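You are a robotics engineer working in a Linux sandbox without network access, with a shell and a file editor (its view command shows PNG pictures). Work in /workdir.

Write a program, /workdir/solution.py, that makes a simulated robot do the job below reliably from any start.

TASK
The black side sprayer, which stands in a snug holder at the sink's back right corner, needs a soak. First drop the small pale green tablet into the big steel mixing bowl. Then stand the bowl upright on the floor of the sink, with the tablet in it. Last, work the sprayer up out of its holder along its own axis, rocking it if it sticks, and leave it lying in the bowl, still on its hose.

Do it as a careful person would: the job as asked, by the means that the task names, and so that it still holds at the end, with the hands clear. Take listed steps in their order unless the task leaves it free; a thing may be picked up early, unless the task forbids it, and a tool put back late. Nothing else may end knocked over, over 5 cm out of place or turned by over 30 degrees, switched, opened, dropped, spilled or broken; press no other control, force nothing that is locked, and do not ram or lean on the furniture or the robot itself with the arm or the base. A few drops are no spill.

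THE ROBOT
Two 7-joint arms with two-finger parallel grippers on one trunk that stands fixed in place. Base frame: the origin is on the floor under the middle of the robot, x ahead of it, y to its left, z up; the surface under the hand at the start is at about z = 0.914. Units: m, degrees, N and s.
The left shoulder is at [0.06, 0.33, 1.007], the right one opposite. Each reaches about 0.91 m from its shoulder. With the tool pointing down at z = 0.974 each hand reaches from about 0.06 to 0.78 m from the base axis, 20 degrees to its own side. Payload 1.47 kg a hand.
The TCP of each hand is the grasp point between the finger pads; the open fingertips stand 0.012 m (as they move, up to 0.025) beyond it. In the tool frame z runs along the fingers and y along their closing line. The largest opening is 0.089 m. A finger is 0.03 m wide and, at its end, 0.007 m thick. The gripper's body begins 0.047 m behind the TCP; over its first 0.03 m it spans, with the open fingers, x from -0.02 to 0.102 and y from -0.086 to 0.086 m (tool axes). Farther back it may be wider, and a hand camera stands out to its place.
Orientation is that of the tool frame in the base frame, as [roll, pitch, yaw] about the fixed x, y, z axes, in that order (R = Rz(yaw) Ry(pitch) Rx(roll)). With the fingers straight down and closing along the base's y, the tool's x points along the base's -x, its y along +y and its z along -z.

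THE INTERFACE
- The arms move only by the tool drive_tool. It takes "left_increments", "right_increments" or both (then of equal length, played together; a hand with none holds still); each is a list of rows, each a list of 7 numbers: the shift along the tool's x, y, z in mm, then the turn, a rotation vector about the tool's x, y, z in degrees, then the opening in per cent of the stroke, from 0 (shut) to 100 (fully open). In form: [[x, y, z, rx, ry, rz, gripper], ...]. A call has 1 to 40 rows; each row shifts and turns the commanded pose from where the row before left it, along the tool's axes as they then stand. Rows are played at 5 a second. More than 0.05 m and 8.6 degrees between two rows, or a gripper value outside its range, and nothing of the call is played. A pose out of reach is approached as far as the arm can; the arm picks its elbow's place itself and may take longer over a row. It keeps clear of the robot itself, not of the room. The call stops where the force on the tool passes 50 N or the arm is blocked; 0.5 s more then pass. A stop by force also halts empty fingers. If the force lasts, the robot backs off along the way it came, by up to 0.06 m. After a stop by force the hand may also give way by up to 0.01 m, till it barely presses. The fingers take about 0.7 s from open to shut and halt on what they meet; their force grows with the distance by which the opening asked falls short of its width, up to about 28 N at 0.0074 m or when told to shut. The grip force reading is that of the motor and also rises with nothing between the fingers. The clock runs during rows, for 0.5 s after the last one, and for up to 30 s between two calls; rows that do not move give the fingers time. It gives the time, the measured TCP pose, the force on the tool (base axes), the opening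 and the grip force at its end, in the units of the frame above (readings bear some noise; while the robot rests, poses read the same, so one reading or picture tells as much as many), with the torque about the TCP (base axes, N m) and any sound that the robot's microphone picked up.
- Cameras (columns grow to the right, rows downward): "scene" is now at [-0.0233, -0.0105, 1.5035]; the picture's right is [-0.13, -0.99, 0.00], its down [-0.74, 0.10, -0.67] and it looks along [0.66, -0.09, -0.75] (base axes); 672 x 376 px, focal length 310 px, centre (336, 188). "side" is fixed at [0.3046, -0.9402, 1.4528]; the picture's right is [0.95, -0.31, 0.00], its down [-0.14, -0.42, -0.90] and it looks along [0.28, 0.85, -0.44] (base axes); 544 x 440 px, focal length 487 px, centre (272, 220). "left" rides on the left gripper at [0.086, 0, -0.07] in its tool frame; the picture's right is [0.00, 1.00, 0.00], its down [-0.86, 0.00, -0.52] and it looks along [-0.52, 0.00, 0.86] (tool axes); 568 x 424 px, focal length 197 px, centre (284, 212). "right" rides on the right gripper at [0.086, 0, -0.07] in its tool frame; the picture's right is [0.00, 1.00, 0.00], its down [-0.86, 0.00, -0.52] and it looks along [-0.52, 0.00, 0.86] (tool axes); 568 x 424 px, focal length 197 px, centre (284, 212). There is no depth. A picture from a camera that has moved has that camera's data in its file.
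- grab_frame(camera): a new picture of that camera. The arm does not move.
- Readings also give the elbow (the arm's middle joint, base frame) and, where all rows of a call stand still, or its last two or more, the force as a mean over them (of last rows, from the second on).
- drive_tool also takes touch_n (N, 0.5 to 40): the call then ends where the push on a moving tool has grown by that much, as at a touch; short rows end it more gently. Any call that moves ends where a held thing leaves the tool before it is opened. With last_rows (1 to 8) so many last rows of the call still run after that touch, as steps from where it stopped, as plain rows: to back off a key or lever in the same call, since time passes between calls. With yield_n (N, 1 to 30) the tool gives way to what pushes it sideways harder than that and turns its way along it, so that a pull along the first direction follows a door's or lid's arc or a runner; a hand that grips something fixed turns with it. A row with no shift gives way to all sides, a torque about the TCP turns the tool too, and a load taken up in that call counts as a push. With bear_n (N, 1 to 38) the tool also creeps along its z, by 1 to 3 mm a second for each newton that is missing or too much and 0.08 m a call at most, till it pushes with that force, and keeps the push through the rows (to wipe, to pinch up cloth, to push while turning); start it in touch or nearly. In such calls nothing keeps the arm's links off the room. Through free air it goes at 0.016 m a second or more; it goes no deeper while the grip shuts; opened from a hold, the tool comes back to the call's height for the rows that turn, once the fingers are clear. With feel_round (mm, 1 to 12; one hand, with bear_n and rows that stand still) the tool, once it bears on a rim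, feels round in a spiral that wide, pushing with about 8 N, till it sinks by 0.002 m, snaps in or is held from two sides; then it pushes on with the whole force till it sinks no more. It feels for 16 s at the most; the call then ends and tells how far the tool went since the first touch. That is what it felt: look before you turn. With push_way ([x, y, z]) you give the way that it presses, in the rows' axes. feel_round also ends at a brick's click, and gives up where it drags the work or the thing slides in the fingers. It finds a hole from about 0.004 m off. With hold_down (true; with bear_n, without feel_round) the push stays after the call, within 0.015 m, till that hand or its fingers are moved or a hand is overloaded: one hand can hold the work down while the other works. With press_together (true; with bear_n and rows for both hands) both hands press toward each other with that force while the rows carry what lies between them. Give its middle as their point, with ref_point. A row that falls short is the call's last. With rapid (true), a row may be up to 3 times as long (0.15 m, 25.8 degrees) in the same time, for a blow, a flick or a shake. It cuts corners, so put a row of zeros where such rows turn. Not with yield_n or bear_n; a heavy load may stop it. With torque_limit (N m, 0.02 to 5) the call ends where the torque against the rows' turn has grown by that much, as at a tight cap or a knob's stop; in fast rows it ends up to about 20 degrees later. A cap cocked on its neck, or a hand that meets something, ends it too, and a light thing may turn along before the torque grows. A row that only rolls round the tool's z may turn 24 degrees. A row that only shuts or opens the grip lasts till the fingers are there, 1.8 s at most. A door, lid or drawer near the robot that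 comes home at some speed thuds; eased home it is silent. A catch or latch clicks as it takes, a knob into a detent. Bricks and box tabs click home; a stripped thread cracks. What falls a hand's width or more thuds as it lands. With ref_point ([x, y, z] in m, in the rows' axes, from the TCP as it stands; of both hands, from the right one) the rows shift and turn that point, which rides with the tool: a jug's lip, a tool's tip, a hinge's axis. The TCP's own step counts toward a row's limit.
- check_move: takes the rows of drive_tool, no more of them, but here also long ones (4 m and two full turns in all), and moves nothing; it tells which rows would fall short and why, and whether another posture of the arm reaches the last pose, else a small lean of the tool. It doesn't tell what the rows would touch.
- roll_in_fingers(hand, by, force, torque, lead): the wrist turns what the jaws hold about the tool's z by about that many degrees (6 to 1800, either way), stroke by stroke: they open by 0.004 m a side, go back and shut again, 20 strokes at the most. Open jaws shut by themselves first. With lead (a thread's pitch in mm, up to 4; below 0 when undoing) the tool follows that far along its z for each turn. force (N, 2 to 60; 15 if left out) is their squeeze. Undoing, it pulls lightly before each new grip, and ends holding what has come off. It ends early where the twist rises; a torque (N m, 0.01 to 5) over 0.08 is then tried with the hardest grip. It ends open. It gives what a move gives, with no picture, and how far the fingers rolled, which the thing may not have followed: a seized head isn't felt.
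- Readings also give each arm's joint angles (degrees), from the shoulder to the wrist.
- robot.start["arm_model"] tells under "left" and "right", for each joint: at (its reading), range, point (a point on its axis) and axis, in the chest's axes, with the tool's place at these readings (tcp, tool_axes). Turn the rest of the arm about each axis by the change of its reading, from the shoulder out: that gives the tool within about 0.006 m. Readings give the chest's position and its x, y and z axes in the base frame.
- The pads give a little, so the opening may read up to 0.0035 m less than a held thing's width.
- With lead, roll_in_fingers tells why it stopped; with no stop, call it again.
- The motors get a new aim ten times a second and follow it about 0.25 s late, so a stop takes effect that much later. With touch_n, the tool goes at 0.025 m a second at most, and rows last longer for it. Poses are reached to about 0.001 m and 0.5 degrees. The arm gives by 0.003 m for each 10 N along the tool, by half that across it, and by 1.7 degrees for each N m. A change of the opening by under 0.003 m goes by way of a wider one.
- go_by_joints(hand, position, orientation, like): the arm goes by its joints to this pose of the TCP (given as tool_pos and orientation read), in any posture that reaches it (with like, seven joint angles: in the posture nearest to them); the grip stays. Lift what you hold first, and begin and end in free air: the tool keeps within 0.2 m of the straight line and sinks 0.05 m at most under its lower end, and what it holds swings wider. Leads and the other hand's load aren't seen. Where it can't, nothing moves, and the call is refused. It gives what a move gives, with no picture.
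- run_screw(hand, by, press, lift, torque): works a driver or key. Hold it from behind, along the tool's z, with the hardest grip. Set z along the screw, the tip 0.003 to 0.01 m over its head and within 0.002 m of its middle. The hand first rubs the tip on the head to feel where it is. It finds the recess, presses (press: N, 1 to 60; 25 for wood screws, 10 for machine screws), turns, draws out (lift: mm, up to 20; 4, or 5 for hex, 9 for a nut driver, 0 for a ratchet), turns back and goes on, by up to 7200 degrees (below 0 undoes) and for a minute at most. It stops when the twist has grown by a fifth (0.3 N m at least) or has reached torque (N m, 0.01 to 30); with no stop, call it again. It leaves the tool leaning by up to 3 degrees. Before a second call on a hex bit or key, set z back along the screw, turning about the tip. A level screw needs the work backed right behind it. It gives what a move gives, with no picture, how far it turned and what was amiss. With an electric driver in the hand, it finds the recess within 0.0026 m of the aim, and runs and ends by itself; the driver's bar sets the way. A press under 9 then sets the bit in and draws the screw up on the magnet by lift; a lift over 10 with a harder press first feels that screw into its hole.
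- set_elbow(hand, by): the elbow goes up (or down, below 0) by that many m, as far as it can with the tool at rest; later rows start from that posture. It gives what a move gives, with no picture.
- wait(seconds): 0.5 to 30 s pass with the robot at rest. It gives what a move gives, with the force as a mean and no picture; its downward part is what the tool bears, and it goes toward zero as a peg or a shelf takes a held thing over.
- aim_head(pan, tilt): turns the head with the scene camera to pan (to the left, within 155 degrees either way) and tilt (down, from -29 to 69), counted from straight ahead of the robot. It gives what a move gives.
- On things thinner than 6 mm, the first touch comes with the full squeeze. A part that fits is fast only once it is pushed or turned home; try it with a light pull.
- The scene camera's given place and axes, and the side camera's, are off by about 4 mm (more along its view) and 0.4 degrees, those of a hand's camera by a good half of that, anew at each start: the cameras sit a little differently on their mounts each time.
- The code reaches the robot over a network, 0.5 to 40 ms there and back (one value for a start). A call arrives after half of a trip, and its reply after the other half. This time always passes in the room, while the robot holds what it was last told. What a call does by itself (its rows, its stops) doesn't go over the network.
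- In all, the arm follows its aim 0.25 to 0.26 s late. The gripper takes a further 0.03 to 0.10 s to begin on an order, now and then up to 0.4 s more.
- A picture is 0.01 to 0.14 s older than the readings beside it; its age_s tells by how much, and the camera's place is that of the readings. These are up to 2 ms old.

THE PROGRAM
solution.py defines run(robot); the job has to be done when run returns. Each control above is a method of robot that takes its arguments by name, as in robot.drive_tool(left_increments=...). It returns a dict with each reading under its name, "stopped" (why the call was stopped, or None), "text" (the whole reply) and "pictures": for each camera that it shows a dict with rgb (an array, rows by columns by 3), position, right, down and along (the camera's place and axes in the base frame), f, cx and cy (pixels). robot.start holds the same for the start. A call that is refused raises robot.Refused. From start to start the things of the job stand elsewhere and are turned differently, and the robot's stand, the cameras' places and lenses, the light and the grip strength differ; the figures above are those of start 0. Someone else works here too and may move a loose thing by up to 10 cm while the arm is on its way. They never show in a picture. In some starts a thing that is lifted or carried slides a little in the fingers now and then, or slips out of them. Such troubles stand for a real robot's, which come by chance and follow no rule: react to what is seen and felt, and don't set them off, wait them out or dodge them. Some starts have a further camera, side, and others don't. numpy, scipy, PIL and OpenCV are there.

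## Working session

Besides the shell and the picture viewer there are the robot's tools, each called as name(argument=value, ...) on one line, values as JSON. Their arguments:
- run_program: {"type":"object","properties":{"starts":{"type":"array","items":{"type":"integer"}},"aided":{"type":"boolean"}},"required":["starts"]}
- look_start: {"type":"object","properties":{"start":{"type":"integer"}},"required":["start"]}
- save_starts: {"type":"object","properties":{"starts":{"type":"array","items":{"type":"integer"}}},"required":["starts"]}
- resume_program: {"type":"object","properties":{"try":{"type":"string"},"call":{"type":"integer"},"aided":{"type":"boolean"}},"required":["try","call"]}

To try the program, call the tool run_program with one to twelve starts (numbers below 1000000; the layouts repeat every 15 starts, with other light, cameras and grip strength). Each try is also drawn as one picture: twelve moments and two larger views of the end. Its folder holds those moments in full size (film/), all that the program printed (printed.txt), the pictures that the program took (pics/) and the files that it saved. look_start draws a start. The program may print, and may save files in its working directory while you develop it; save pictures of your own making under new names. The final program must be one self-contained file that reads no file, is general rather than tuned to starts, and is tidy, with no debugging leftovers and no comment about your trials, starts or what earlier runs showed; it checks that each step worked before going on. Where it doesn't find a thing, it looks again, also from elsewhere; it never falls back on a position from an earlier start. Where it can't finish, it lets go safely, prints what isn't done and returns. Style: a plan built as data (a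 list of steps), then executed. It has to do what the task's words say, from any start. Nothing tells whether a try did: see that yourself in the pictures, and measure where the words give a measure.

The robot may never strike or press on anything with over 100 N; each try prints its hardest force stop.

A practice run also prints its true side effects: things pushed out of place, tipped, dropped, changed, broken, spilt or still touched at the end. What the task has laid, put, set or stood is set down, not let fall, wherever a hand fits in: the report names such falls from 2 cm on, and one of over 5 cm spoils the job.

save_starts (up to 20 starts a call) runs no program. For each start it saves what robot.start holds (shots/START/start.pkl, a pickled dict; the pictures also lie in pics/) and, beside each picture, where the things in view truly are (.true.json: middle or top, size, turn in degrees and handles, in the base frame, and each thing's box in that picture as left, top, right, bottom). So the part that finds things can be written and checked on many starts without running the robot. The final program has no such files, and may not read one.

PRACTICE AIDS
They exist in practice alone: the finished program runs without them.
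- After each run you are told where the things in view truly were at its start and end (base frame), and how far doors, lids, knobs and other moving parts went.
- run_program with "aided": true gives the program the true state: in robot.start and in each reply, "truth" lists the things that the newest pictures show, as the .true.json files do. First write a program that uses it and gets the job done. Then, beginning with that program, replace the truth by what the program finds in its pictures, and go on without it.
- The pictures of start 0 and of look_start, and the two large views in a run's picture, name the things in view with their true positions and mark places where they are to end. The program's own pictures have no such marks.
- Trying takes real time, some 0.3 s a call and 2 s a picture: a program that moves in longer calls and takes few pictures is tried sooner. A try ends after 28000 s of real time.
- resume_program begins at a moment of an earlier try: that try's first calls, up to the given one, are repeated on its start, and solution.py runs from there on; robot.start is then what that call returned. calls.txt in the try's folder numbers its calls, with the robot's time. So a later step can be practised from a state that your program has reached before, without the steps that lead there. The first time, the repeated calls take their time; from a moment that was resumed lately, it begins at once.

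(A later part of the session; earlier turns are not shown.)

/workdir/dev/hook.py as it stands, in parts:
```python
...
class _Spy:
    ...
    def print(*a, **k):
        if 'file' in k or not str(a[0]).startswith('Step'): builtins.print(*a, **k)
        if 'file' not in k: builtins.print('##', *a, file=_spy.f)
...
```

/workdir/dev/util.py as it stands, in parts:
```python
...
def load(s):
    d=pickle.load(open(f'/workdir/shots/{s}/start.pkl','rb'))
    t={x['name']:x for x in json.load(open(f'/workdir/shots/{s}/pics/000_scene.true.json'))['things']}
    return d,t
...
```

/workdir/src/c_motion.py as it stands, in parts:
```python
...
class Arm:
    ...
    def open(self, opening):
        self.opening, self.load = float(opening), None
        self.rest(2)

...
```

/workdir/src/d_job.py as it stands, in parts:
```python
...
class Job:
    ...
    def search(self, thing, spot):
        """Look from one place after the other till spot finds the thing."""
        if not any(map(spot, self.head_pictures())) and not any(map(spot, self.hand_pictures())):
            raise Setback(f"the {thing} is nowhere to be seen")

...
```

run_program(starts=[100,101,102,103,104,105,106,107,108,109])

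```text
start 100: the program ran to its end; ended at 190 s after 101 calls; force stops 0; side effects: none; picture: runs/032_start100/film.png
truly, at the start (base frame, m): dishwasher tablet middle [0.676, -0.563, 0.921], turned -157.0 degrees; steel mixing bowl middle [0.514, -0.169, 0.976], turned 71.0 degrees; sink top [0.64, 0.4, 0.695], turned -90.0 degrees; side sprayer middle [0.917, 0.089, 0.999], turned -90.0 degrees
truly, at the end (base frame, m): dishwasher tablet middle [0.647, 0.424, 0.706], turned -171.0 degrees; steel mixing bowl middle [0.612, 0.436, 0.757], turned 65.0 degrees; sink top [0.64, 0.4, 0.695], turned -90.0 degrees; side sprayer middle [0.623, 0.411, 0.756], turned 61.0 degrees
truly, parts that move: dishwasher power button slides from 0 (shut) to 3 (open) mm: -0 at the start, -0 to -0 on the way, -0 at the end; sprayer trigger slides from 0 (shut) to 5 (open) mm: -0 at the start, -0 to -0 on the way, -0 at the end; dishwasher start button slides from 0 (shut) to 3 (open) mm: -0 at the start, -0 to -0 on the way, -0 at the end; tap lever turns from 0 (shut) to 56 (open) degrees: 0 at the start, 0 to 0 on the way, 0 at the end; tap temperature dial turns from 0 (shut) to 75 (open) degrees: 0 at the start, 0 to 0 on the way, 0 at the end; right sink door turns from 0 (shut) to 120 (open) degrees: 0 at the start, 0 to 0 on the way, 0 at the end; soap pump slides from 0 (shut) to 14 (open) mm: -0 at the start, -0 to -0 on the way, -0 at the end
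Step: find the sink and the bowl
Step: drop the tablet into the bowl
Step: stand the bowl in the sink
Step: lay the sprayer in the bowl
Step: take the hands clear
The sprayer lies in the bowl in the sink, with the tablet.

start 101: the program ran to its end; ended at 262 s after 157 calls; force stops 0; side effects: none; picture: runs/032_start101/film.png
truly, at the start (base frame, m): dishwasher tablet middle [0.604, -0.566, 0.921], turned 164.0 degrees; steel mixing bowl middle [0.752, -0.236, 0.976], turned -131.0 degrees; sink top [0.64, 0.4, 0.695], turned -90.0 degrees; side sprayer middle [0.917, 0.089, 0.999], turned -90.0 degrees; sponge middle [0.535, -0.79, 0.93]
truly, at the end (base frame, m): dishwasher tablet middle [0.64, 0.452, 0.706], turned -167.0 degrees; steel mixing bowl middle [0.621, 0.445, 0.757], turned -126.0 degrees; sink top [0.64, 0.4, 0.695], turned -90.0 degrees; side sprayer middle [0.632, 0.415, 0.757], turned 59.0 degrees; sprayer trigger middle [0.592, 0.44, 0.774], slid to -0.0 (shut 0.0, open 0.005); foam soap bottle middle [0.912, 0.627, 0.992], turned -90.0 degrees; soap pump middle [0.912, 0.631, 1.092], slid to -0.0 (shut 0.0, open 0.014); tap lever middle [0.905, 0.333, 1.018], turned to 0.0 degrees (shut 0.0, open 56.0); tap temperature dial middle [0.905, 0.335, 0.975], turned to 0.0 degrees (shut 0.0, open 75.0); sink stopper middle [0.68, 0.867, 0.924], turned -90.0 degrees
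truly, parts that move: sprayer trigger slides from 0 (shut) to 5 (open) mm: -0 at the start, -0 to -0 on the way, -0 at the end; tap lever turns from 0 (shut) to 56 (open) degrees: 0 at the start, 0 to 0 on the way, 0 at the end; tap temperature dial turns from 0 (shut) to 75 (open) degrees: 0 at the start, 0 to 0 on the way, 0 at the end; right sink door turns from 0 (shut) to 120 (open) degrees: 0 at the start, 0 to 0 on the way, 0 at the end; soap pump slides from 0 (shut) to 14 (open) mm: -0 at the start, -0 to -0 on the way, -0 at the end
Step: find the sink and the bowl
Step: drop the tablet into the bowl
Step: stand the bowl in the sink
Step: lay the sprayer in the bowl
Setback: the left hand did not arrive (None)
Step: find the sink and the bowl
Setback: the left hand did not arrive (None)
Step: find the sink and the bowl
Setback: the left hand did not arrive (None)
Step: find the sink and the bowl
Setback: the left hand did not arrive (None)
Step: find the sink and the bowl
Setback: the left hand did not arrive (None)
Step: find the sink and the bowl
Setback: the left hand did not arrive (None)
Step: find the sink and the bowl
Setback: the left hand did not arrive (None)
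Step: find the sink and the bowl
Setback: the left hand did not arrive (None)
Step: find the sink and the bowl
Setback: the left hand did not arrive (None)
Step: find the sink and the bowl
Setback: the left hand did not arrive (None)
Step: find the sink and the bowl
Setback: the left hand did not arrive (None)
Step: find the sink and the bowl
Setback: the left hand did not arrive (None)
Step: find the sink and the bowl
Setback: the left hand did not arrive (None)
Step: find the sink and the bowl
Setback: the left hand did not arrive (None)
Step: find the sink and the bowl
Setback: the left hand did not arrive (None)
Setback: the left hand did not arrive (None)
Not done: find the sink and the bowl; drop the tablet into the bowl; stand the bowl in the sink; lay the sprayer in the bowl

start 102: the program ran to its end; ended at 206 s after 112 calls; force stops 0; side effects: none; picture: runs/032_start102/film.png
truly, at the start (base frame, m): dishwasher tablet middle [0.394, -0.583, 0.921], turned 158.0 degrees; steel mixing bowl middle [0.624, -0.272, 0.976], turned 7.0 degrees; sink top [0.64, 0.35, 0.695], turned -90.0 degrees; side sprayer middle [0.917, 0.039, 0.999], turned -90.0 degrees
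truly, at the end (base frame, m): dishwasher tablet middle [0.63, 0.401, 0.706], turned 177.0 degrees; steel mixing bowl middle [0.609, 0.394, 0.757], turned 0.0 degrees; sink top [0.64, 0.35, 0.695], turned -90.0 degrees; side sprayer middle [0.617, 0.372, 0.756], turned 63.0 degrees
truly, parts that move: sprayer trigger slides from 0 (shut) to 5 (open) mm: -0 at the start, -0 to -0 on the way, -0 at the end; tap lever turns from 0 (shut) to 56 (open) degrees: 0 at the start, 0 to 0 on the way, 0 at the end; tap temperature dial turns from 0 (shut) to 75 (open) degrees: 0 at the start, 0 to 0 on the way, 0 at the end; right sink door turns from 0 (shut) to 120 (open) degrees: 0 at the start, 0 to 0 on the way, 0 at the end; soap pump slides from 0 (shut) to 14 (open) mm: -0 at the start, -0 to -0 on the way, -0 at the end
Step: find the sink and the bowl
Step: drop the tablet into the bowl
Step: stand the bowl in the sink
Step: lay the sprayer in the bowl
Step: take the hands clear
The sprayer lies in the bowl in the sink, with the tablet.

start 103: the program ran to its end; ended at 225 s after 122 calls; force stops 0; side effects: none; picture: runs/032_start103/film.png
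truly, at the start (base frame, m): dishwasher tablet middle [0.377, -0.365, 0.921], turned -137.0 degrees; steel mixing bowl middle [0.596, -0.212, 0.976], turned 79.0 degrees; sink top [0.49, 0.35, 0.695], turned -90.0 degrees; side sprayer middle [0.767, 0.039, 0.999], turned -90.0 degrees
truly, at the end (base frame, m): dishwasher tablet middle [0.489, 0.365, 0.706], turned -99.0 degrees; steel mixing bowl middle [0.461, 0.385, 0.757], turned 56.0 degrees; sink top [0.49, 0.35, 0.695], turned -90.0 degrees; side sprayer middle [0.468, 0.358, 0.756], turned 64.0 degrees
truly, parts that move: sprayer trigger slides from 0 (shut) to 5 (open) mm: -0 at the start, -0 to -0 on the way, -0 at the end; tap lever turns from 0 (shut) to 56 (open) degrees: 0 at the start, 0 to 0 on the way, 0 at the end; tap temperature dial turns from 0 (shut) to 75 (open) degrees: 0 at the start, 0 to 0 on the way, 0 at the end; right sink door turns from 0 (shut) to 120 (open) degrees: 0 at the start, 0 to 0 on the way, 0 at the end; soap pump slides from 0 (shut) to 14 (open) mm: -0 at the start, -0 to -0 on the way, -0 at the end
Step: find the sink and the bowl
Step: drop the tablet into the bowl
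Step: stand the bowl in the sink
Setback: the bowl did not hang well in the fingers
Step: find the sink and the bowl
Step: stand the bowl in the sink
Step: lay the sprayer in the bowl
Step: take the hands clear
The sprayer lies in the bowl in the sink, with the tablet.

start 104: the program ran to its end; ended at 182 s after 99 calls; force stops 0; side effects: none; picture: runs/032_start104/film.png
truly, at the start (base frame, m): dishwasher tablet middle [0.473, -0.449, 0.921], turned 94.0 degrees; steel mixing bowl middle [0.547, -0.177, 0.976], turned 127.0 degrees; sink top [0.59, 0.4, 0.695], turned -90.0 degrees; side sprayer middle [0.867, 0.089, 0.999], turned -90.0 degrees
truly, at the end (base frame, m): dishwasher tablet middle [0.591, 0.44, 0.706], turned 100.0 degrees; steel mixing bowl middle [0.565, 0.435, 0.757], turned 116.0 degrees; sink top [0.59, 0.4, 0.695], turned -90.0 degrees; side sprayer middle [0.575, 0.412, 0.756], turned 61.0 degrees
truly, parts that move: sprayer trigger slides from 0 (shut) to 5 (open) mm: -0 at the start, -0 to -0 on the way, -0 at the end; dishwasher power button slides from 0 (shut) to 3 (open) mm: -0 at the start, -0 to -0 on the way, -0 at the end; tap lever turns from 0 (shut) to 56 (open) degrees: 0 at the start, 0 to 0 on the way, 0 at the end; tap temperature dial turns from 0 (shut) to 75 (open) degrees: 0 at the start, 0 to 0 on the way, 0 at the end; right sink door turns from 0 (shut) to 120 (open) degrees: 0 at the start, 0 to 0 on the way, 0 at the end; soap pump slides from 0 (shut) to 14 (open) mm: -0 at the start, -0 to -0 on the way, -0 at the end
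Step: find the sink and the bowl
Step: drop the tablet into the bowl
Step: stand the bowl in the sink
Step: lay the sprayer in the bowl
Step: take the hands clear
The sprayer lies in the bowl in the sink, with the tablet.

start 105: the program ran to its end; ended at 183 s after 102 calls; force stops 0; side effects: none; picture: runs/032_start105/film.png
truly, at the start (base frame, m): dishwasher tablet middle [0.602, -0.494, 0.921], turned -158.0 degrees; steel mixing bowl middle [0.554, -0.243, 0.976], turned -42.0 degrees; sink top [0.64, 0.45, 0.695], turned -90.0 degrees; side sprayer middle [0.917, 0.139, 0.999], turned -90.0 degrees
truly, at the end (base frame, m): dishwasher tablet middle [0.633, 0.483, 0.706], turned -174.0 degrees; steel mixing bowl middle [0.609, 0.486, 0.757], turned -46.0 degrees; sink top [0.64, 0.45, 0.695], turned -90.0 degrees; side sprayer middle [0.619, 0.46, 0.756], turned 61.0 degrees
truly, parts that move: dishwasher power button slides from 0 (shut) to 3 (open) mm: -0 at the start, -0 to -0 on the way, -0 at the end; dishwasher start button slides from 0 (shut) to 3 (open) mm: -0 at the start, -0 to -0 on the way, -0 at the end; sprayer trigger slides from 0 (shut) to 5 (open) mm: -0 at the start, -0 to -0 on the way, -0 at the end; tap lever turns from 0 (shut) to 56 (open) degrees: 0 at the start, 0 to 0 on the way, 0 at the end; tap temperature dial turns from 0 (shut) to 75 (open) degrees: 0 at the start, 0 to 0 on the way, 0 at the end; right sink door turns from 0 (shut) to 120 (open) degrees: 0 at the start, 0 to 0 on the way, 0 at the end; soap pump slides from 0 (shut) to 14 (open) mm: -0 at the start, -0 to -0 on the way, -0 at the end
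Step: find the sink and the bowl
Step: drop the tablet into the bowl
Step: stand the bowl in the sink
Step: lay the sprayer in the bowl
Step: take the hands clear
The sprayer lies in the bowl in the sink, with the tablet.

start 106: the program ran to its end; ended at 185 s after 102 calls; force stops 0; side effects: none; picture: runs/032_start106/film.png
truly, at the start (base frame, m): dishwasher tablet middle [0.369, -0.507, 0.921], turned 42.0 degrees; steel mixing bowl middle [0.555, -0.159, 0.976], turned -42.0 degrees; sink top [0.49, 0.45, 0.695], turned -90.0 degrees; side sprayer middle [0.767, 0.139, 0.999], turned -90.0 degrees; sprayer trigger middle [0.731, 0.131, 1.032], slid to -0.0 (shut 0.0, open 0.005)
truly, at the end (base frame, m): dishwasher tablet middle [0.462, 0.497, 0.706], turned 86.0 degrees; steel mixing bowl middle [0.438, 0.493, 0.757], turned -53.0 degrees; sink top [0.49, 0.45, 0.695], turned -90.0 degrees; side sprayer middle [0.452, 0.466, 0.757], turned 63.0 degrees; sponge middle [0.385, -0.74, 0.93]
truly, parts that move: sprayer trigger slides from 0 (shut) to 5 (open) mm: -0 at the start, -0 to -0 on the way, -0 at the end; dishwasher power button slides from 0 (shut) to 3 (open) mm: -0 at the start, -0 to -0 on the way, -0 at the end; tap lever turns from 0 (shut) to 56 (open) degrees: 0 at the start, 0 to 0 on the way, 0 at the end; tap temperature dial turns from 0 (shut) to 75 (open) degrees: 0 at the start, 0 to 0 on the way, 0 at the end; right sink door turns from 0 (shut) to 120 (open) degrees: 0 at the start, 0 to 0 on the way, 0 at the end; soap pump slides from 0 (shut) to 14 (open) mm: -0 at the start, -0 to -0 on the way, -0 at the end
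Step: find the sink and the bowl
Step: drop the tablet into the bowl
Step: stand the bowl in the sink
Step: lay the sprayer in the bowl
Step: take the hands clear
The sprayer lies in the bowl in the sink, with the tablet.

start 107: the program ran to its end; ended at 223 s after 123 calls; force stops 0; side effects: none; picture: runs/032_start107/film.png
truly, at the start (base frame, m): dishwasher tablet middle [0.441, -0.655, 0.921], turned 69.0 degrees; steel mixing bowl middle [0.637, -0.218, 0.976], turned 140.0 degrees; sink top [0.59, 0.35, 0.695], turned -90.0 degrees; side sprayer middle [0.867, 0.039, 0.999], turned -90.0 degrees
truly, at the end (base frame, m): dishwasher tablet middle [0.575, 0.378, 0.706], turned 89.0 degrees; steel mixing bowl middle [0.54, 0.389, 0.757], turned 128.0 degrees; sink top [0.59, 0.35, 0.695], turned -90.0 degrees; side sprayer middle [0.556, 0.367, 0.757], turned 62.0 degrees
truly, parts that move: sprayer trigger slides from 0 (shut) to 5 (open) mm: -0 at the start, -0 to -0 on the way, -0 at the end; dishwasher start button slides from 0 (shut) to 3 (open) mm: -0 at the start, -0 to -0 on the way, -0 at the end; tap lever turns from 0 (shut) to 56 (open) degrees: 0 at the start, 0 to 0 on the way, 0 at the end; tap temperature dial turns from 0 (shut) to 75 (open) degrees: 0 at the start, 0 to 0 on the way, 0 at the end; right sink door turns from 0 (shut) to 120 (open) degrees: 0 at the start, 0 to 0 on the way, 0 at the end; soap pump slides from 0 (shut) to 14 (open) mm: -0 at the start, -0 to -0 on the way, -0 at the end
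Step: find the sink and the bowl
Step: drop the tablet into the bowl
Step: stand the bowl in the sink
Setback: the bowl did not hang well in the fingers
Step: find the sink and the bowl
Step: stand the bowl in the sink
Step: lay the sprayer in the bowl
Step: take the hands clear
The sprayer lies in the bowl in the sink, with the tablet.

start 108: the program ran to its end; ended at 184 s after 100 calls; force stops 0; side effects: none; picture: runs/032_start108/film.png
truly, at the start (base frame, m): dishwasher tablet middle [0.292, -0.349, 0.921], turned 48.0 degrees; steel mixing bowl middle [0.558, -0.216, 0.976], turned -8.0 degrees; sink top [0.49, 0.55, 0.695], turned -90.0 degrees; side sprayer middle [0.768, 0.239, 0.999], turned -90.0 degrees
truly, at the end (base frame, m): dishwasher tablet middle [0.494, 0.59, 0.706], turned 95.0 degrees; steel mixing bowl middle [0.47, 0.586, 0.757], turned -15.0 degrees; sink top [0.49, 0.55, 0.695], turned -90.0 degrees; side sprayer middle [0.482, 0.559, 0.757], turned 63.0 degrees; sponge middle [0.385, -0.64, 0.93]
truly, parts that move: sprayer trigger slides from 0 (shut) to 5 (open) mm: -0 at the start, -0 to -0 on the way, -0 at the end; tap lever turns from 0 (shut) to 56 (open) degrees: 0 at the start, 0 to 0 on the way, 0 at the end; tap temperature dial turns from 0 (shut) to 75 (open) degrees: 0 at the start, 0 to 0 on the way, 0 at the end; right sink door turns from 0 (shut) to 120 (open) degrees: 0 at the start, 0 to 0 on the way, 0 at the end; soap pump slides from 0 (shut) to 14 (open) mm: -0 at the start, -0 to -0 on the way, -0 at the end
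Step: find the sink and the bowl
Step: drop the tablet into the bowl
Step: stand the bowl in the sink
Step: lay the sprayer in the bowl
Step: take the hands clear
The sprayer lies in the bowl in the sink, with the tablet.

start 109: the program ran to its end; ended at 206 s after 112 calls; force stops 0; side effects: none; picture: runs/032_start109/film.png
truly, at the start (base frame, m): dishwasher tablet middle [0.391, -0.514, 0.921], turned 120.0 degrees; steel mixing bowl middle [0.605, -0.297, 0.976], turned -100.0 degrees; sink top [0.64, 0.5, 0.695], turned -90.0 degrees; side sprayer middle [0.917, 0.189, 0.999], turned -90.0 degrees
truly, at the end (base frame, m): dishwasher tablet middle [0.641, 0.547, 0.706], turned -159.0 degrees; steel mixing bowl middle [0.612, 0.53, 0.757], turned -86.0 degrees; side sprayer middle [0.621, 0.507, 0.755], turned 62.0 degrees
truly, parts that move: dishwasher start button slides from 0 (shut) to 3 (open) mm: -0 at the start, -0 to -0 on the way, -0 at the end; cloth drawer slides from 0 (shut) to 380 (open) mm: 0 at the start, 0 to 0 on the way, 0 at the end; sprayer trigger slides from 0 (shut) to 5 (open) mm: -0 at the start, -0 to -0 on the way, -0 at the end; tap lever turns from 0 (shut) to 56 (open) degrees: 0 at the start, 0 to 0 on the way, 0 at the end; tap temperature dial turns from 0 (shut) to 75 (open) degrees: 0 at the start, 0 to 0 on the way, 0 at the end; right sink door turns from 0 (shut) to 120 (open) degrees: 0 at the start, 0 to 0 on the way, 0 at the end; soap pump slides from 0 (shut) to 14 (open) mm: -0 at the start, -0 to -0 on the way, -0 at the end
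Step: find the sink and the bowl
Step: drop the tablet into the bowl
Step: stand the bowl in the sink
Step: lay the sprayer in the bowl
Step: take the hands clear
The sprayer lies in the bowl in the sink, with the tablet.
```

```bash
cd /workdir; sed -n '76,116p' runs/032_start101/calls.txt | cut -c1-200
```

```text
76 138.5 s grab_frame
77 140.5 s go_by_joints
78 143.7 s go_by_joints
79 144.8 s drive_tool
80 146.8 s drive_tool
81 146.8 s grab_frame
82 148.6 s drive_tool
83 148.6 s grab_frame
84 150.1 s drive_tool
85 152.8 s drive_tool
86 154.1 s drive_tool
87 155.5 s drive_tool
88 157.4 s drive_tool
89 158.8 s drive_tool
90 160.7 s drive_tool
91 162.1 s drive_tool
92 164.0 s drive_tool
93 170.4 s drive_tool
94 174.5 s drive_tool
95 176.2 s set_elbow
96 180.1 s drive_tool
97 181.5 s drive_tool
98 181.5 s grab_frame
99 183.9 s drive_tool
100 183.9 s grab_frame
101 185.5 s drive_tool
102 189.0 s drive_tool
103 191.0 s drive_tool
104 192.8 s drive_tool
105 194.5 s drive_tool
106 196.1 s drive_tool
107 197.7 s drive_tool
108 199.2 s drive_tool
109 200.5 s drive_tool
110 201.8 s drive_tool
111 205.2 s drive_tool
112 207.5 s drive_tool
113 208.7 s drive_tool
114 209.8 s drive_tool
115 211.2 s drive_tool
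116 212.1 s drive_tool
```

View /workdir/runs/032_start101/film.png

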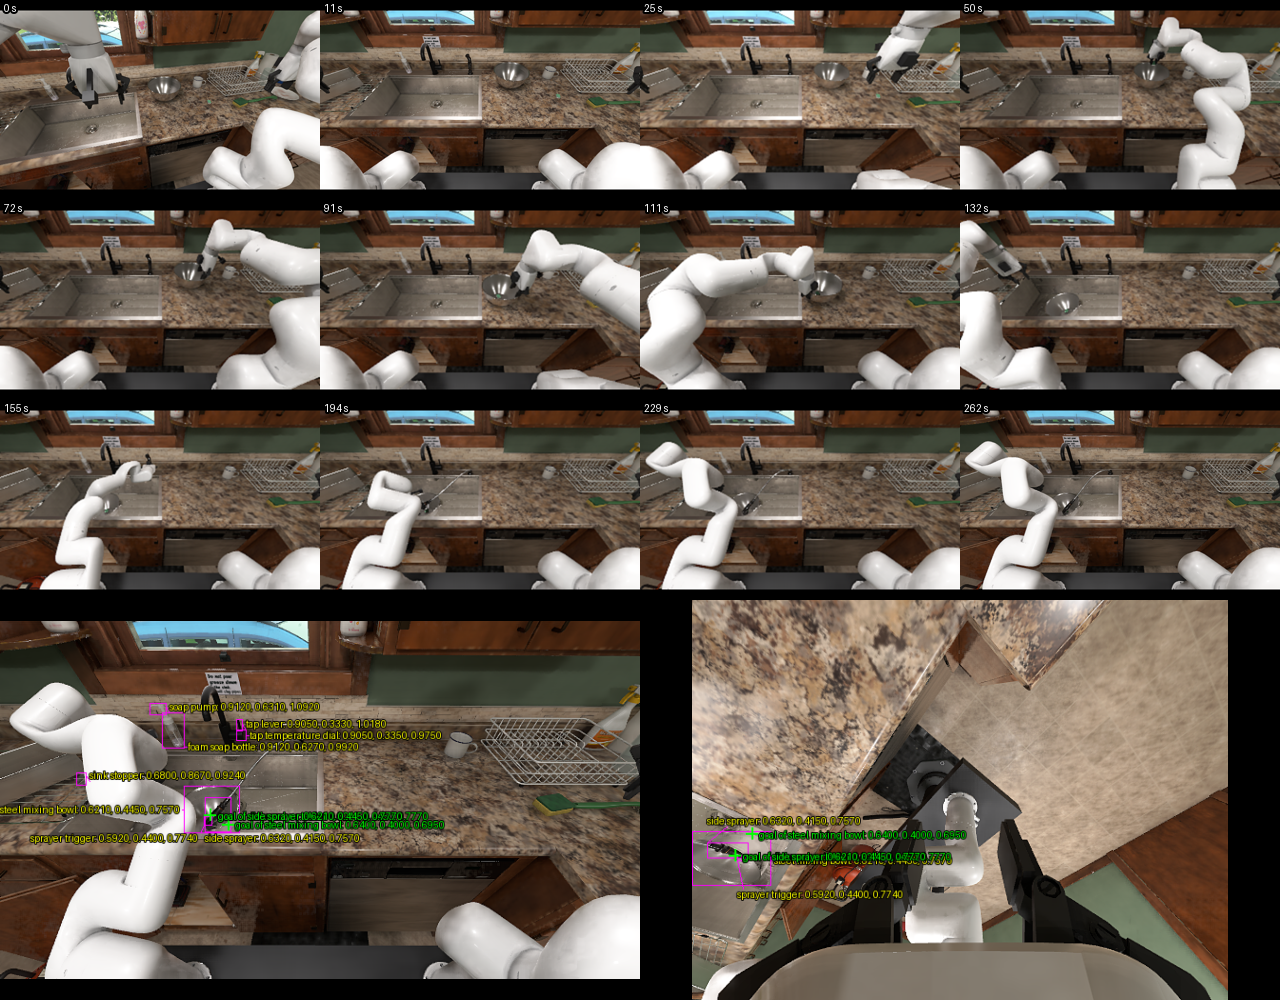

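```bash
cd /workdir; cp solution.py /tmp/final_032.py; cat > solution.py <<'EOF'
def run(robot):
    s=robot.start
    print(s['left_tool_pos'],s['left_orientation'],s['left_joint angles'],s['left_elbow'],[l for l in s['text'].split('\n') if not l.startswith(('left_','right_','time','chest','head'))])
EOF
grep -h " l [gs] " runs/028_start86/log.txt | tail -6 | cut -c1-140; awk '/Step: lay/{f=1} f' runs/028_start86/log.txt | grep " l d" | sed 's/ F .* J / J /' | cut -c1-75 | sed -n '2p;5p;12,16p;24,28p'; python3 - <<'EOF'
import sys; sys.path.insert(0,'/workdir/dev')
from util import *
d,_=load(0); m=d['arm_model']['left']; print([j['range'] for j in m['joints']] if 'joints' in m else m)
EOF
```

```text
74 135.2 l g 250 549 1249 | -180 0 49 F 0.6 0.7 -0.6 T 0.02 0.01 -0.01 w49.1 J -47 -24 -1 92 -1 112 1
77 138.2 l g 338 247 1249 | -180 0 -16 F 0.2 -0.1 0.1 T 0.01 0.01 -0.01 w49.1 J 16 -25 0 93 0 112 -0
78 141.2 l g 770 79 1090 | 179 75 180 F -0.2 -0.1 0.6 T 0.00 0.01 0.02 w49.1 J -6 28 36 91 -115 33 -71
95 172.7 l s 562 252 1113 | -145 -3 -86 F 0.6 -0.7 -2.0 T -0.02 -0.06 0.08 w35.9 J -9 -20 17 126 1 38 -76 left hand out of reach, approached
112 205.4 l g 344 390 1249 | -180 -0 12 F -0.3 0.3 -0.3 T 0.00 -0.01 0.00 w62.6 J -12 -25 0 93 -0 112 0
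113 206.8 l g 250 549 1249 | -180 0 49 F -0.2 -0.4 0.7 T 0.02 0.03 0.03 w62.6 J -47 -25 -1 92 -0 112 1
80 144.6 l d 807 168 1019 | 180 75 180 J -12 34 32 90 -134 27 -56
85 150.5 l dt 901 82 994 | 180 75 -180 J 3 64 33 49 -118 28 -84
92 161.4 l dt 903 81 1054 | 180 75 -180 J 3 61 35 46 -109 28 -96
93 167.8 l d 639 178 1293 | -115 52 -110 J -22 -14 31 113 -48 9 -88
94 171.9 l d 562 252 1113 | -145 -3 -86 J -9 -20 17 126 1 38 -76
96 176.6 l d 600 447 946 | 158 -30 -50 J -23 28 -4 86 34 85 -92
97 177.9 l d 602 449 945 | 158 -30 -50 J -23 29 -4 85 34 85 -92
107 194.4 l dt 610 437 787 | 158 -32 -51 J -24 42 -0 91 38 69 -102 stopped 
108 196.1 l d 610 437 787 | 158 -32 -50 J -24 42 -0 91 38 69 -102
109 200.2 l d 547 491 1117 | 158 -31 -50 J -33 23 -2 68 33 110 -86
110 203.6 l d 549 435 1113 | -180 -13 12 J -18 -6 6 103 0 70 -1
{'at': [44.81, -11.56, -0.28, 77.06, -0.06, 114.49, -135.5], 'range': [[-175.0, 175.0], [-116.0, 118.0], [-175.0, 175.0], [-3.0, 181.0], [-175.0, 175.0], [-95.0, 178.0], [-175.0, 175.0]], 'point': [[0.06, 0.33, 0.0], [0.06, 0.33, 0.0], [0.0184, 0.3714, 0.2871], [0.055, 0.3353, 0.2976], [0.2544, 0.1394, 0.5101], [0.2544, 0.1394, 0.5101], [0.3086, 0.0861, 0.4131]], 'axis': [[0.0, 0.0, -1.0], [0.7048, 0.7094, 0.0], [0.1421, -0.1412, -0.9797], [0.7014, 0.7127, -0.001], [-0.6489, 0.638, -0.4146], [0.7011, 0.7131, 0.0], [0.0, 0.0, 1.0]], 'slides': [False, False, False, False, False, False, False], 'tcp': [0.3086, 0.0861, 0.2633], 'tool_axes': [[-1.0, 0.0003, 0.0], [0.0003, 1.0, 0.0], [0.0, 0.0, -1.0]]}
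```

resume_program(try="032_start101", call=78)

```text
start 101: the program ran to its end; ended at 144 s after 0 calls; force stops 0; side effects: none; picture: runs/033_start101/film.png
truly, at the start (base frame, m): dishwasher tablet middle [0.604, -0.566, 0.921], turned 164.0 degrees; steel mixing bowl middle [0.752, -0.236, 0.976], turned -131.0 degrees; sink top [0.64, 0.4, 0.695], turned -90.0 degrees; side sprayer middle [0.917, 0.089, 0.999], turned -90.0 degrees; sponge middle [0.535, -0.79, 0.93]
truly, at the end (base frame, m): dishwasher tablet middle [0.64, 0.453, 0.706], turned -167.0 degrees; steel mixing bowl middle [0.621, 0.446, 0.757], turned -126.0 degrees; sink top [0.64, 0.4, 0.695], turned -90.0 degrees; side sprayer middle [0.917, 0.089, 0.999], turned -90.0 degrees; sprayer trigger middle [0.881, 0.081, 1.032], slid to -0.0 (shut 0.0, open 0.005); tap lever middle [0.905, 0.333, 1.018], turned to 0.0 degrees (shut 0.0, open 56.0); tap temperature dial middle [0.905, 0.335, 0.975], turned to 0.0 degrees (shut 0.0, open 75.0); hand-written notice middle [0.98, 0.378, 1.157], turned -90.0 degrees; vase middle [0.929, -0.113, 1.442], turned -94.0 degrees; arrow card middle [0.885, -0.188, 1.402], turned 180.0 degrees
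truly, parts that move: sprayer trigger slides from 0 (shut) to 5 (open) mm: -0 at the start, -0 to -0 on the way, -0 at the end; tap lever turns from 0 (shut) to 56 (open) degrees: 0 at the start, 0 to 0 on the way, 0 at the end; tap temperature dial turns from 0 (shut) to 75 (open) degrees: 0 at the start, 0 to 0 on the way, 0 at the end; right sink door turns from 0 (shut) to 120 (open) degrees: 0 at the start, 0 to 0 on the way, 0 at the end; soap pump slides from 0 (shut) to 14 (open) mm: -0 at the start, -0 to -0 on the way, -0 at the end
[0.7696, 0.0859, 1.0903] [-179.5, 74.8, -179.3] [-22.0, 35.1, 57.6, 93.0, -121.7, 40.6, -75.9] [0.2531, 0.3594, 1.2275] []
```

resume_program(try="032_start101", call=92)

```text
start 101: the program ran to its end; ended at 164 s after 0 calls; force stops 0; side effects: sprayer is still touched; picture: runs/034_start101/film.png
truly, at the start (base frame, m): dishwasher tablet middle [0.604, -0.566, 0.921], turned 164.0 degrees; steel mixing bowl middle [0.752, -0.236, 0.976], turned -131.0 degrees; sink top [0.64, 0.4, 0.695], turned -90.0 degrees; side sprayer middle [0.917, 0.089, 0.999], turned -90.0 degrees; sponge middle [0.535, -0.79, 0.93]
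truly, at the end (base frame, m): dishwasher tablet middle [0.64, 0.453, 0.706], turned -167.0 degrees; steel mixing bowl middle [0.621, 0.446, 0.757], turned -126.0 degrees; sink top [0.64, 0.4, 0.695], turned -90.0 degrees; side sprayer middle [0.917, 0.089, 1.059], turned -90.0 degrees; sprayer trigger middle [0.881, 0.082, 1.092], slid to -0.0 (shut 0.0, open 0.005); tap lever middle [0.905, 0.333, 1.018], turned to 0.0 degrees (shut 0.0, open 56.0); tap temperature dial middle [0.905, 0.335, 0.975], turned to 0.0 degrees (shut 0.0, open 75.0); hand-written notice middle [0.98, 0.378, 1.157], turned -90.0 degrees; vase middle [0.929, -0.113, 1.442], turned -94.0 degrees; arrow card middle [0.885, -0.188, 1.402], turned 180.0 degrees
truly, parts that move: sprayer trigger slides from 0 (shut) to 5 (open) mm: -0 at the start, -0 to -0 on the way, -0 at the end; tap lever turns from 0 (shut) to 56 (open) degrees: 0 at the start, 0 to 0 on the way, 0 at the end; tap temperature dial turns from 0 (shut) to 75 (open) degrees: 0 at the start, 0 to 0 on the way, 0 at the end
[0.9016, 0.0814, 1.0565] [-179.4, 75.0, -179.5] [-3.3, 65.4, 53.7, 48.5, -121.8, 34.3, -98.9] [0.3401, 0.3024, 1.0985] ["left joints allow a turn about the tool's z of: [80.0, -310.0]"]
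```

resume_program(try="032_start101", call=93)

```text
start 101: the program ran to its end; ended at 170 s after 0 calls; force stops 0; side effects: sprayer is still touched; picture: runs/035_start101/film.png
truly, at the start (base frame, m): dishwasher tablet middle [0.604, -0.566, 0.921], turned 164.0 degrees; steel mixing bowl middle [0.752, -0.236, 0.976], turned -131.0 degrees; sink top [0.64, 0.4, 0.695], turned -90.0 degrees; side sprayer middle [0.917, 0.089, 0.999], turned -90.0 degrees; sponge middle [0.535, -0.79, 0.93]
truly, at the end (base frame, m): dishwasher tablet middle [0.64, 0.453, 0.706], turned -167.0 degrees; steel mixing bowl middle [0.621, 0.446, 0.757], turned -126.0 degrees; sink top [0.64, 0.4, 0.695], turned -90.0 degrees; side sprayer middle [0.66, 0.193, 1.293], turned -80.0 degrees; sprayer trigger middle [0.622, 0.198, 1.325], slid to -0.0 (shut 0.0, open 0.005); tap lever middle [0.905, 0.333, 1.018], turned to 0.0 degrees (shut 0.0, open 56.0); hand-written notice middle [0.98, 0.378, 1.157], turned -90.0 degrees; vase middle [0.929, -0.113, 1.442], turned -94.0 degrees; tap temperature dial middle [0.905, 0.335, 0.975], turned to 0.0 degrees (shut 0.0, open 75.0)
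truly, parts that move: sprayer trigger slides from 0 (shut) to 5 (open) mm: -0 at the start, -0 to -0 on the way, -0 at the end; tap lever turns from 0 (shut) to 56 (open) degrees: 0 at the start, 0 to 0 on the way, 0 at the end; tap temperature dial turns from 0 (shut) to 75 (open) degrees: 0 at the start, 0 to 0 on the way, 0 at the end
[0.6458, 0.1823, 1.2957] [-115.1, 52.5, -110.2] [-93.4, 23.7, 123.3, 107.2, -88.3, 35.0, -71.0] [0.0971, 0.4224, 1.2845] ["left joints allow a turn about the tool's z of: [100.0, -240.0]"]
```

resume_program(try="032_start101", call=94)

```text
start 101: the program ran to its end; ended at 175 s after 0 calls; force stops 0; side effects: sprayer is still touched; picture: runs/036_start101/film.png
truly, at the start (base frame, m): dishwasher tablet middle [0.604, -0.566, 0.921], turned 164.0 degrees; steel mixing bowl middle [0.752, -0.236, 0.976], turned -131.0 degrees; sink top [0.64, 0.4, 0.695], turned -90.0 degrees; side sprayer middle [0.917, 0.089, 0.999], turned -90.0 degrees; sponge middle [0.535, -0.79, 0.93]
truly, at the end (base frame, m): dishwasher tablet middle [0.64, 0.453, 0.706], turned -167.0 degrees; steel mixing bowl middle [0.621, 0.446, 0.757], turned -126.0 degrees; sink top [0.64, 0.4, 0.695], turned -90.0 degrees; side sprayer middle [0.566, 0.274, 1.097], turned 6.0 degrees; sprayer trigger middle [0.545, 0.294, 1.138], slid to -0.0 (shut 0.0, open 0.005); tap lever middle [0.905, 0.333, 1.018], turned to 0.0 degrees (shut 0.0, open 56.0); tap temperature dial middle [0.905, 0.335, 0.975], turned to 0.0 degrees (shut 0.0, open 75.0); hand-written notice middle [0.98, 0.378, 1.157], turned -90.0 degrees
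truly, parts that move: sprayer trigger slides from 0 (shut) to 5 (open) mm: -0 at the start, -0 to -0 on the way, -0 at the end; tap lever turns from 0 (shut) to 56 (open) degrees: 0 at the start, 0 to 0 on the way, 0 at the end; tap temperature dial turns from 0 (shut) to 75 (open) degrees: 0 at the start, 0 to 0 on the way, 0 at the end
[0.5648, 0.2669, 1.1145] [-145.5, -2.9, -85.9] [-99.6, 38.5, 125.4, 121.6, -54.1, 57.2, -40.7] [0.0751, 0.4914, 1.2525] ["left joints allow a turn about the tool's z of: [140.0, -240.0]"]
```

resume_program(try="032_start101", call=95)

```text
start 101: the program ran to its end; ended at 176 s after 0 calls; force stops 0; side effects: sprayer is still touched; picture: runs/037_start101/film.png
truly, at the start (base frame, m): dishwasher tablet middle [0.604, -0.566, 0.921], turned 164.0 degrees; steel mixing bowl middle [0.752, -0.236, 0.976], turned -131.0 degrees; sink top [0.64, 0.4, 0.695], turned -90.0 degrees; side sprayer middle [0.917, 0.089, 0.999], turned -90.0 degrees; sponge middle [0.535, -0.79, 0.93]
truly, at the end (base frame, m): dishwasher tablet middle [0.64, 0.453, 0.706], turned -167.0 degrees; steel mixing bowl middle [0.621, 0.446, 0.757], turned -126.0 degrees; sink top [0.64, 0.4, 0.695], turned -90.0 degrees; side sprayer middle [0.566, 0.273, 1.097], turned 6.0 degrees; sprayer trigger middle [0.545, 0.294, 1.138], slid to -0.0 (shut 0.0, open 0.005); tap lever middle [0.905, 0.333, 1.018], turned to 0.0 degrees (shut 0.0, open 56.0); tap temperature dial middle [0.905, 0.335, 0.975], turned to 0.0 degrees (shut 0.0, open 75.0); hand-written notice middle [0.98, 0.378, 1.157], turned -90.0 degrees
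truly, parts that move: sprayer trigger slides from 0 (shut) to 5 (open) mm: -0 at the start, -0 to -0 on the way, -0 at the end; tap lever turns from 0 (shut) to 56 (open) degrees: 0 at the start, 0 to 0 on the way, 0 at the end; tap temperature dial turns from 0 (shut) to 75 (open) degrees: 0 at the start, 0 to 0 on the way, 0 at the end
[0.5648, 0.2662, 1.1143] [-145.5, -2.9, -85.9] [-158.0, 18.9, 168.2, 125.3, -14.5, 39.6, -67.0] [0.0201, 0.3554, 1.2985] ['left hand out of reach, approached as far as the arm can: row 1']
```

resume_program(try="032_start101", call=111)

```text
start 101: the program ran to its end; ended at 205 s after 0 calls; force stops 0; side effects: none; picture: runs/038_start101/film.png
truly, at the start (base frame, m): dishwasher tablet middle [0.604, -0.566, 0.921], turned 164.0 degrees; steel mixing bowl middle [0.752, -0.236, 0.976], turned -131.0 degrees; sink top [0.64, 0.4, 0.695], turned -90.0 degrees; side sprayer middle [0.917, 0.089, 0.999], turned -90.0 degrees; sponge middle [0.535, -0.79, 0.93]
truly, at the end (base frame, m): steel mixing bowl middle [0.621, 0.445, 0.757], turned -126.0 degrees; sink top [0.64, 0.4, 0.695], turned -90.0 degrees; side sprayer middle [0.632, 0.415, 0.757], turned 59.0 degrees; sprayer trigger middle [0.592, 0.44, 0.774], slid to -0.0 (shut 0.0, open 0.005); soap pump middle [0.912, 0.631, 1.092], slid to -0.0 (shut 0.0, open 0.014); foam soap bottle middle [0.912, 0.627, 0.992], turned -90.0 degrees; tap lever middle [0.905, 0.333, 1.018], turned to 0.0 degrees (shut 0.0, open 56.0); tap temperature dial middle [0.905, 0.335, 0.975], turned to 0.0 degrees (shut 0.0, open 75.0); hand-written notice middle [0.98, 0.378, 1.157], turned -90.0 degrees
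truly, parts that move: sprayer trigger slides from 0 (shut) to 5 (open) mm: -0 at the start, -0 to -0 on the way, -0 at the end; soap pump slides from 0 (shut) to 14 (open) mm: -0 at the start, -0 to -0 on the way, -0 at the end; tap lever turns from 0 (shut) to 56 (open) degrees: 0 at the start, 0 to 0 on the way, 0 at the end; tap temperature dial turns from 0 (shut) to 75 (open) degrees: 0 at the start, 0 to 0 on the way, 0 at the end
[0.5652, 0.5095, 1.0643] [158.2, -32.4, -52.6] [-175.0, -57.6, 87.7, 63.8, 86.2, 137.8, -108.6] [0.3091, 0.3594, 1.1635] ['left hand out of reach, approached as far as the arm can: row 14 (row 14: joint 1 at its end (1 is at the shoulder); short by 0.003 m and 0.0 degrees)', "left joints allow a turn about the tool's z of: [60.0, -280.0]"]
```

```bash
cd /workdir; cat > dev/jt.py <<'EOF'
import sys,glob,re
o=[]
for r in sorted(sum([glob.glob('/workdir/runs/%s*'%a) for a in sys.argv[1:]],[])):
    try: L=[l for l in open(r+'/log.txt') if re.match(r'\d+ \S+ l ',l)]
    except Exception: continue
    k=[i for i,l in enumerate(L) if ' l s ' in l]
    if not k: continue
    k=k[-1]; g=max(i for i in range(k) if ' l g ' in L[i]); J=lambda l:' '.join('%4s'%x for x in re.search(r' J ((?:-?\d+ ?){7})',l)[1].split())
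    P=lambda l:re.search(r'l \S+ (\S+ \S+)',l)[1]
    o.append('%s %-9s %s |%s |%s |%s |%s'%(P(L[k-3]),r[14:].replace('start',''),J(L[g]),J(L[k-3])[:15],J(L[k-2]),J(L[k-1])[:15],J(L[k])[:15]))
print('\n'.join(sorted(o)))
EOF
python3 dev/jt.py 02 031; cat dev/kin.py
```

```text
744 131 028_91     -10   -8   32  126 -120   23  -48 |  -7   20   28  |  15  -49    0  140  -46   20  -97 |  15  -58   -6  |  15  -58   -6 
744 231 031_18      -1  -11   10  128 -148   13  -28 | 122  -48  -98  |  67  -69  -33  136  -88   53  -90 |  53  -75  -36  |  -1  -52  -11 
745 230 031_3       -4  -10   13  127 -145   14  -29 | 123  -47  -99  |  67  -68  -33  135  -88   53  -89 |  53  -75  -36  |  -1  -52  -11 
747 129 031_1      -18   -6   40  124 -119   24  -49 | -11   23   34  |   8  -42    4  137  -44   16  -97 |  11  -51   -4  |  11  -51   -4 
747 31 031_28     -31   10   71  117 -110   44  -62 | -15   39   57  |  -3  -38   25  130  -38   19  -90 |   7  -47   14  |  14  -46    8 
748 130 024_61     -16   -6   38  124 -120   23  -49 | -12   23   35  |   9  -42    3  138  -44   14  -97 |  12  -52   -5  |  12  -52   -5 
748 231 028_78      -0  -10   10  127 -143   15  -32 |   2   16    6  |  21  -47  -18  139  -50   16 -107 |  16  -54  -22  |  -2  -50  -11 
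750 31 028_88     -42    9   81  119 -111   43  -62 | -18   42   62  |   2  -44   22  135  -36   20  -92 |  10  -54   12  |  17  -53    8 
847 78 028_89     -27   26   62  104 -120   41  -69 | -12   52   53  | -15  -28   25  125  -34    7  -99 |  -4  -33   13  |  -4  -33   13 
852 131 024_84     -22   16   44  106 -122   28  -60 | -11   45   40  |  -9  -24   14  125  -36    5 -103 |  -1  -30    3  |  -1  -30    3 
853 80 024_83     -29   26   64  105 -120   42  -70 | -11   54   54  | -19  -25   28  123  -33    7  -99 |  -7  -30   14  |  -7  -30   14 
896 132 028_90     -17   23   41   98 -121   28  -65 |  -6   56   39  | -14  -20   18  122  -31    3 -107 |  -7  -26    9  |  -7  -26    9 
896 79 028_85     -17   28   50   96 -119   37  -70 |  -1   61   45  | -29  -18   38  115  -36    7  -96 | -15  -23   23  | -15  -23   23 
897 83 024_71      -6   29   36   90 -116   33  -70 |   2   59   34  | -25  -14   36  111  -48   10  -88 |  -9  -20   18  |  -9  -20   18 
898 130 024_81     -18   24   41   97 -122   28  -65 |  -5   56   37  | -17  -17   22  118  -34    3 -105 | -10  -22   11  | -10  -22   11 
899 29 028_87     -13   42   58   85 -122   49  -80 |   8   71   54  | -79   20  116  103  -90   41  -66 | -86   37  122  |-114   21  138 
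900 82 024_80      -5   29   35   90 -115   33  -71 |   3   60   34  | -25  -14   34  112  -48    9  -87 |  -9  -18   17  |  -9  -18   17 
901 177 024_79     -15   21   31   97 -127   20  -59 |  -6   53   28  |  -6  -15    8  120  -24    1 -118 |  -7  -20    3  |  -7  -20    3 
903 81 028_86      -6   28   36   91 -115   33  -71 |   3   61   35  | -22  -14   31  113  -48    9  -88 |  -9  -20   17  |  -9  -20   17 
import numpy as np
from scipy.spatial.transform import Rotation as Rot
class Kin:
    def __init__(s,start,h):
        m=start['arm_model'][h]
        C=np.array(start['chest axes'],float).T; c=np.array(start['chest position'],float)
        s.at=np.array(m['at'],float); s.range=np.array(m['range'],float)
        s.pt=np.array(m['point'])@C.T+c; s.ax=np.array(m['axis'])@C.T; s.ax/=np.linalg.norm(s.ax,axis=1)[:,None]
        s.tcp=C@m['tcp']+c; s.R=C@np.array(m['tool_axes']).T
    def fk(s,q):
        Rs=Rot.from_rotvec(s.ax*np.radians(np.array(q)-s.at)[:,None]).as_matrix()
        R=np.eye(3); t=np.zeros(3); P=[];A=[]
        for i in range(7):
            P.append(R@s.pt[i]+t); A.append(R@s.ax[i])
            t=t+R@(s.pt[i]-Rs[i]@s.pt[i]); R=R@Rs[i]
        return R@s.tcp+t,R@s.R,np.array(P),np.array(A)
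    def ik(s,p,R,q0,free=(0,1,2,3,4,5,6),it=80,margin=3):
        q=np.array(q0,float); free=list(free)
        for k in range(it):
            x,X,P,A=s.fk(q)
            e=np.r_[p-x,0.3*Rot.from_matrix(R@X.T).as_rotvec()]
            if np.linalg.norm(e)<1e-4: break
            J=np.vstack([np.cross(A,x-P).T,0.3*A.T])[:,free]
            d=J.T@np.linalg.solve(J@J.T+1e-4*np.eye(6),e)
            d*=min(1,0.35/np.abs(d).max())
            q[free]+=np.degrees(d); q=np.clip(q,s.range[:,0]+margin,s.range[:,1]-margin)
        return q,np.linalg.norm(e)
```

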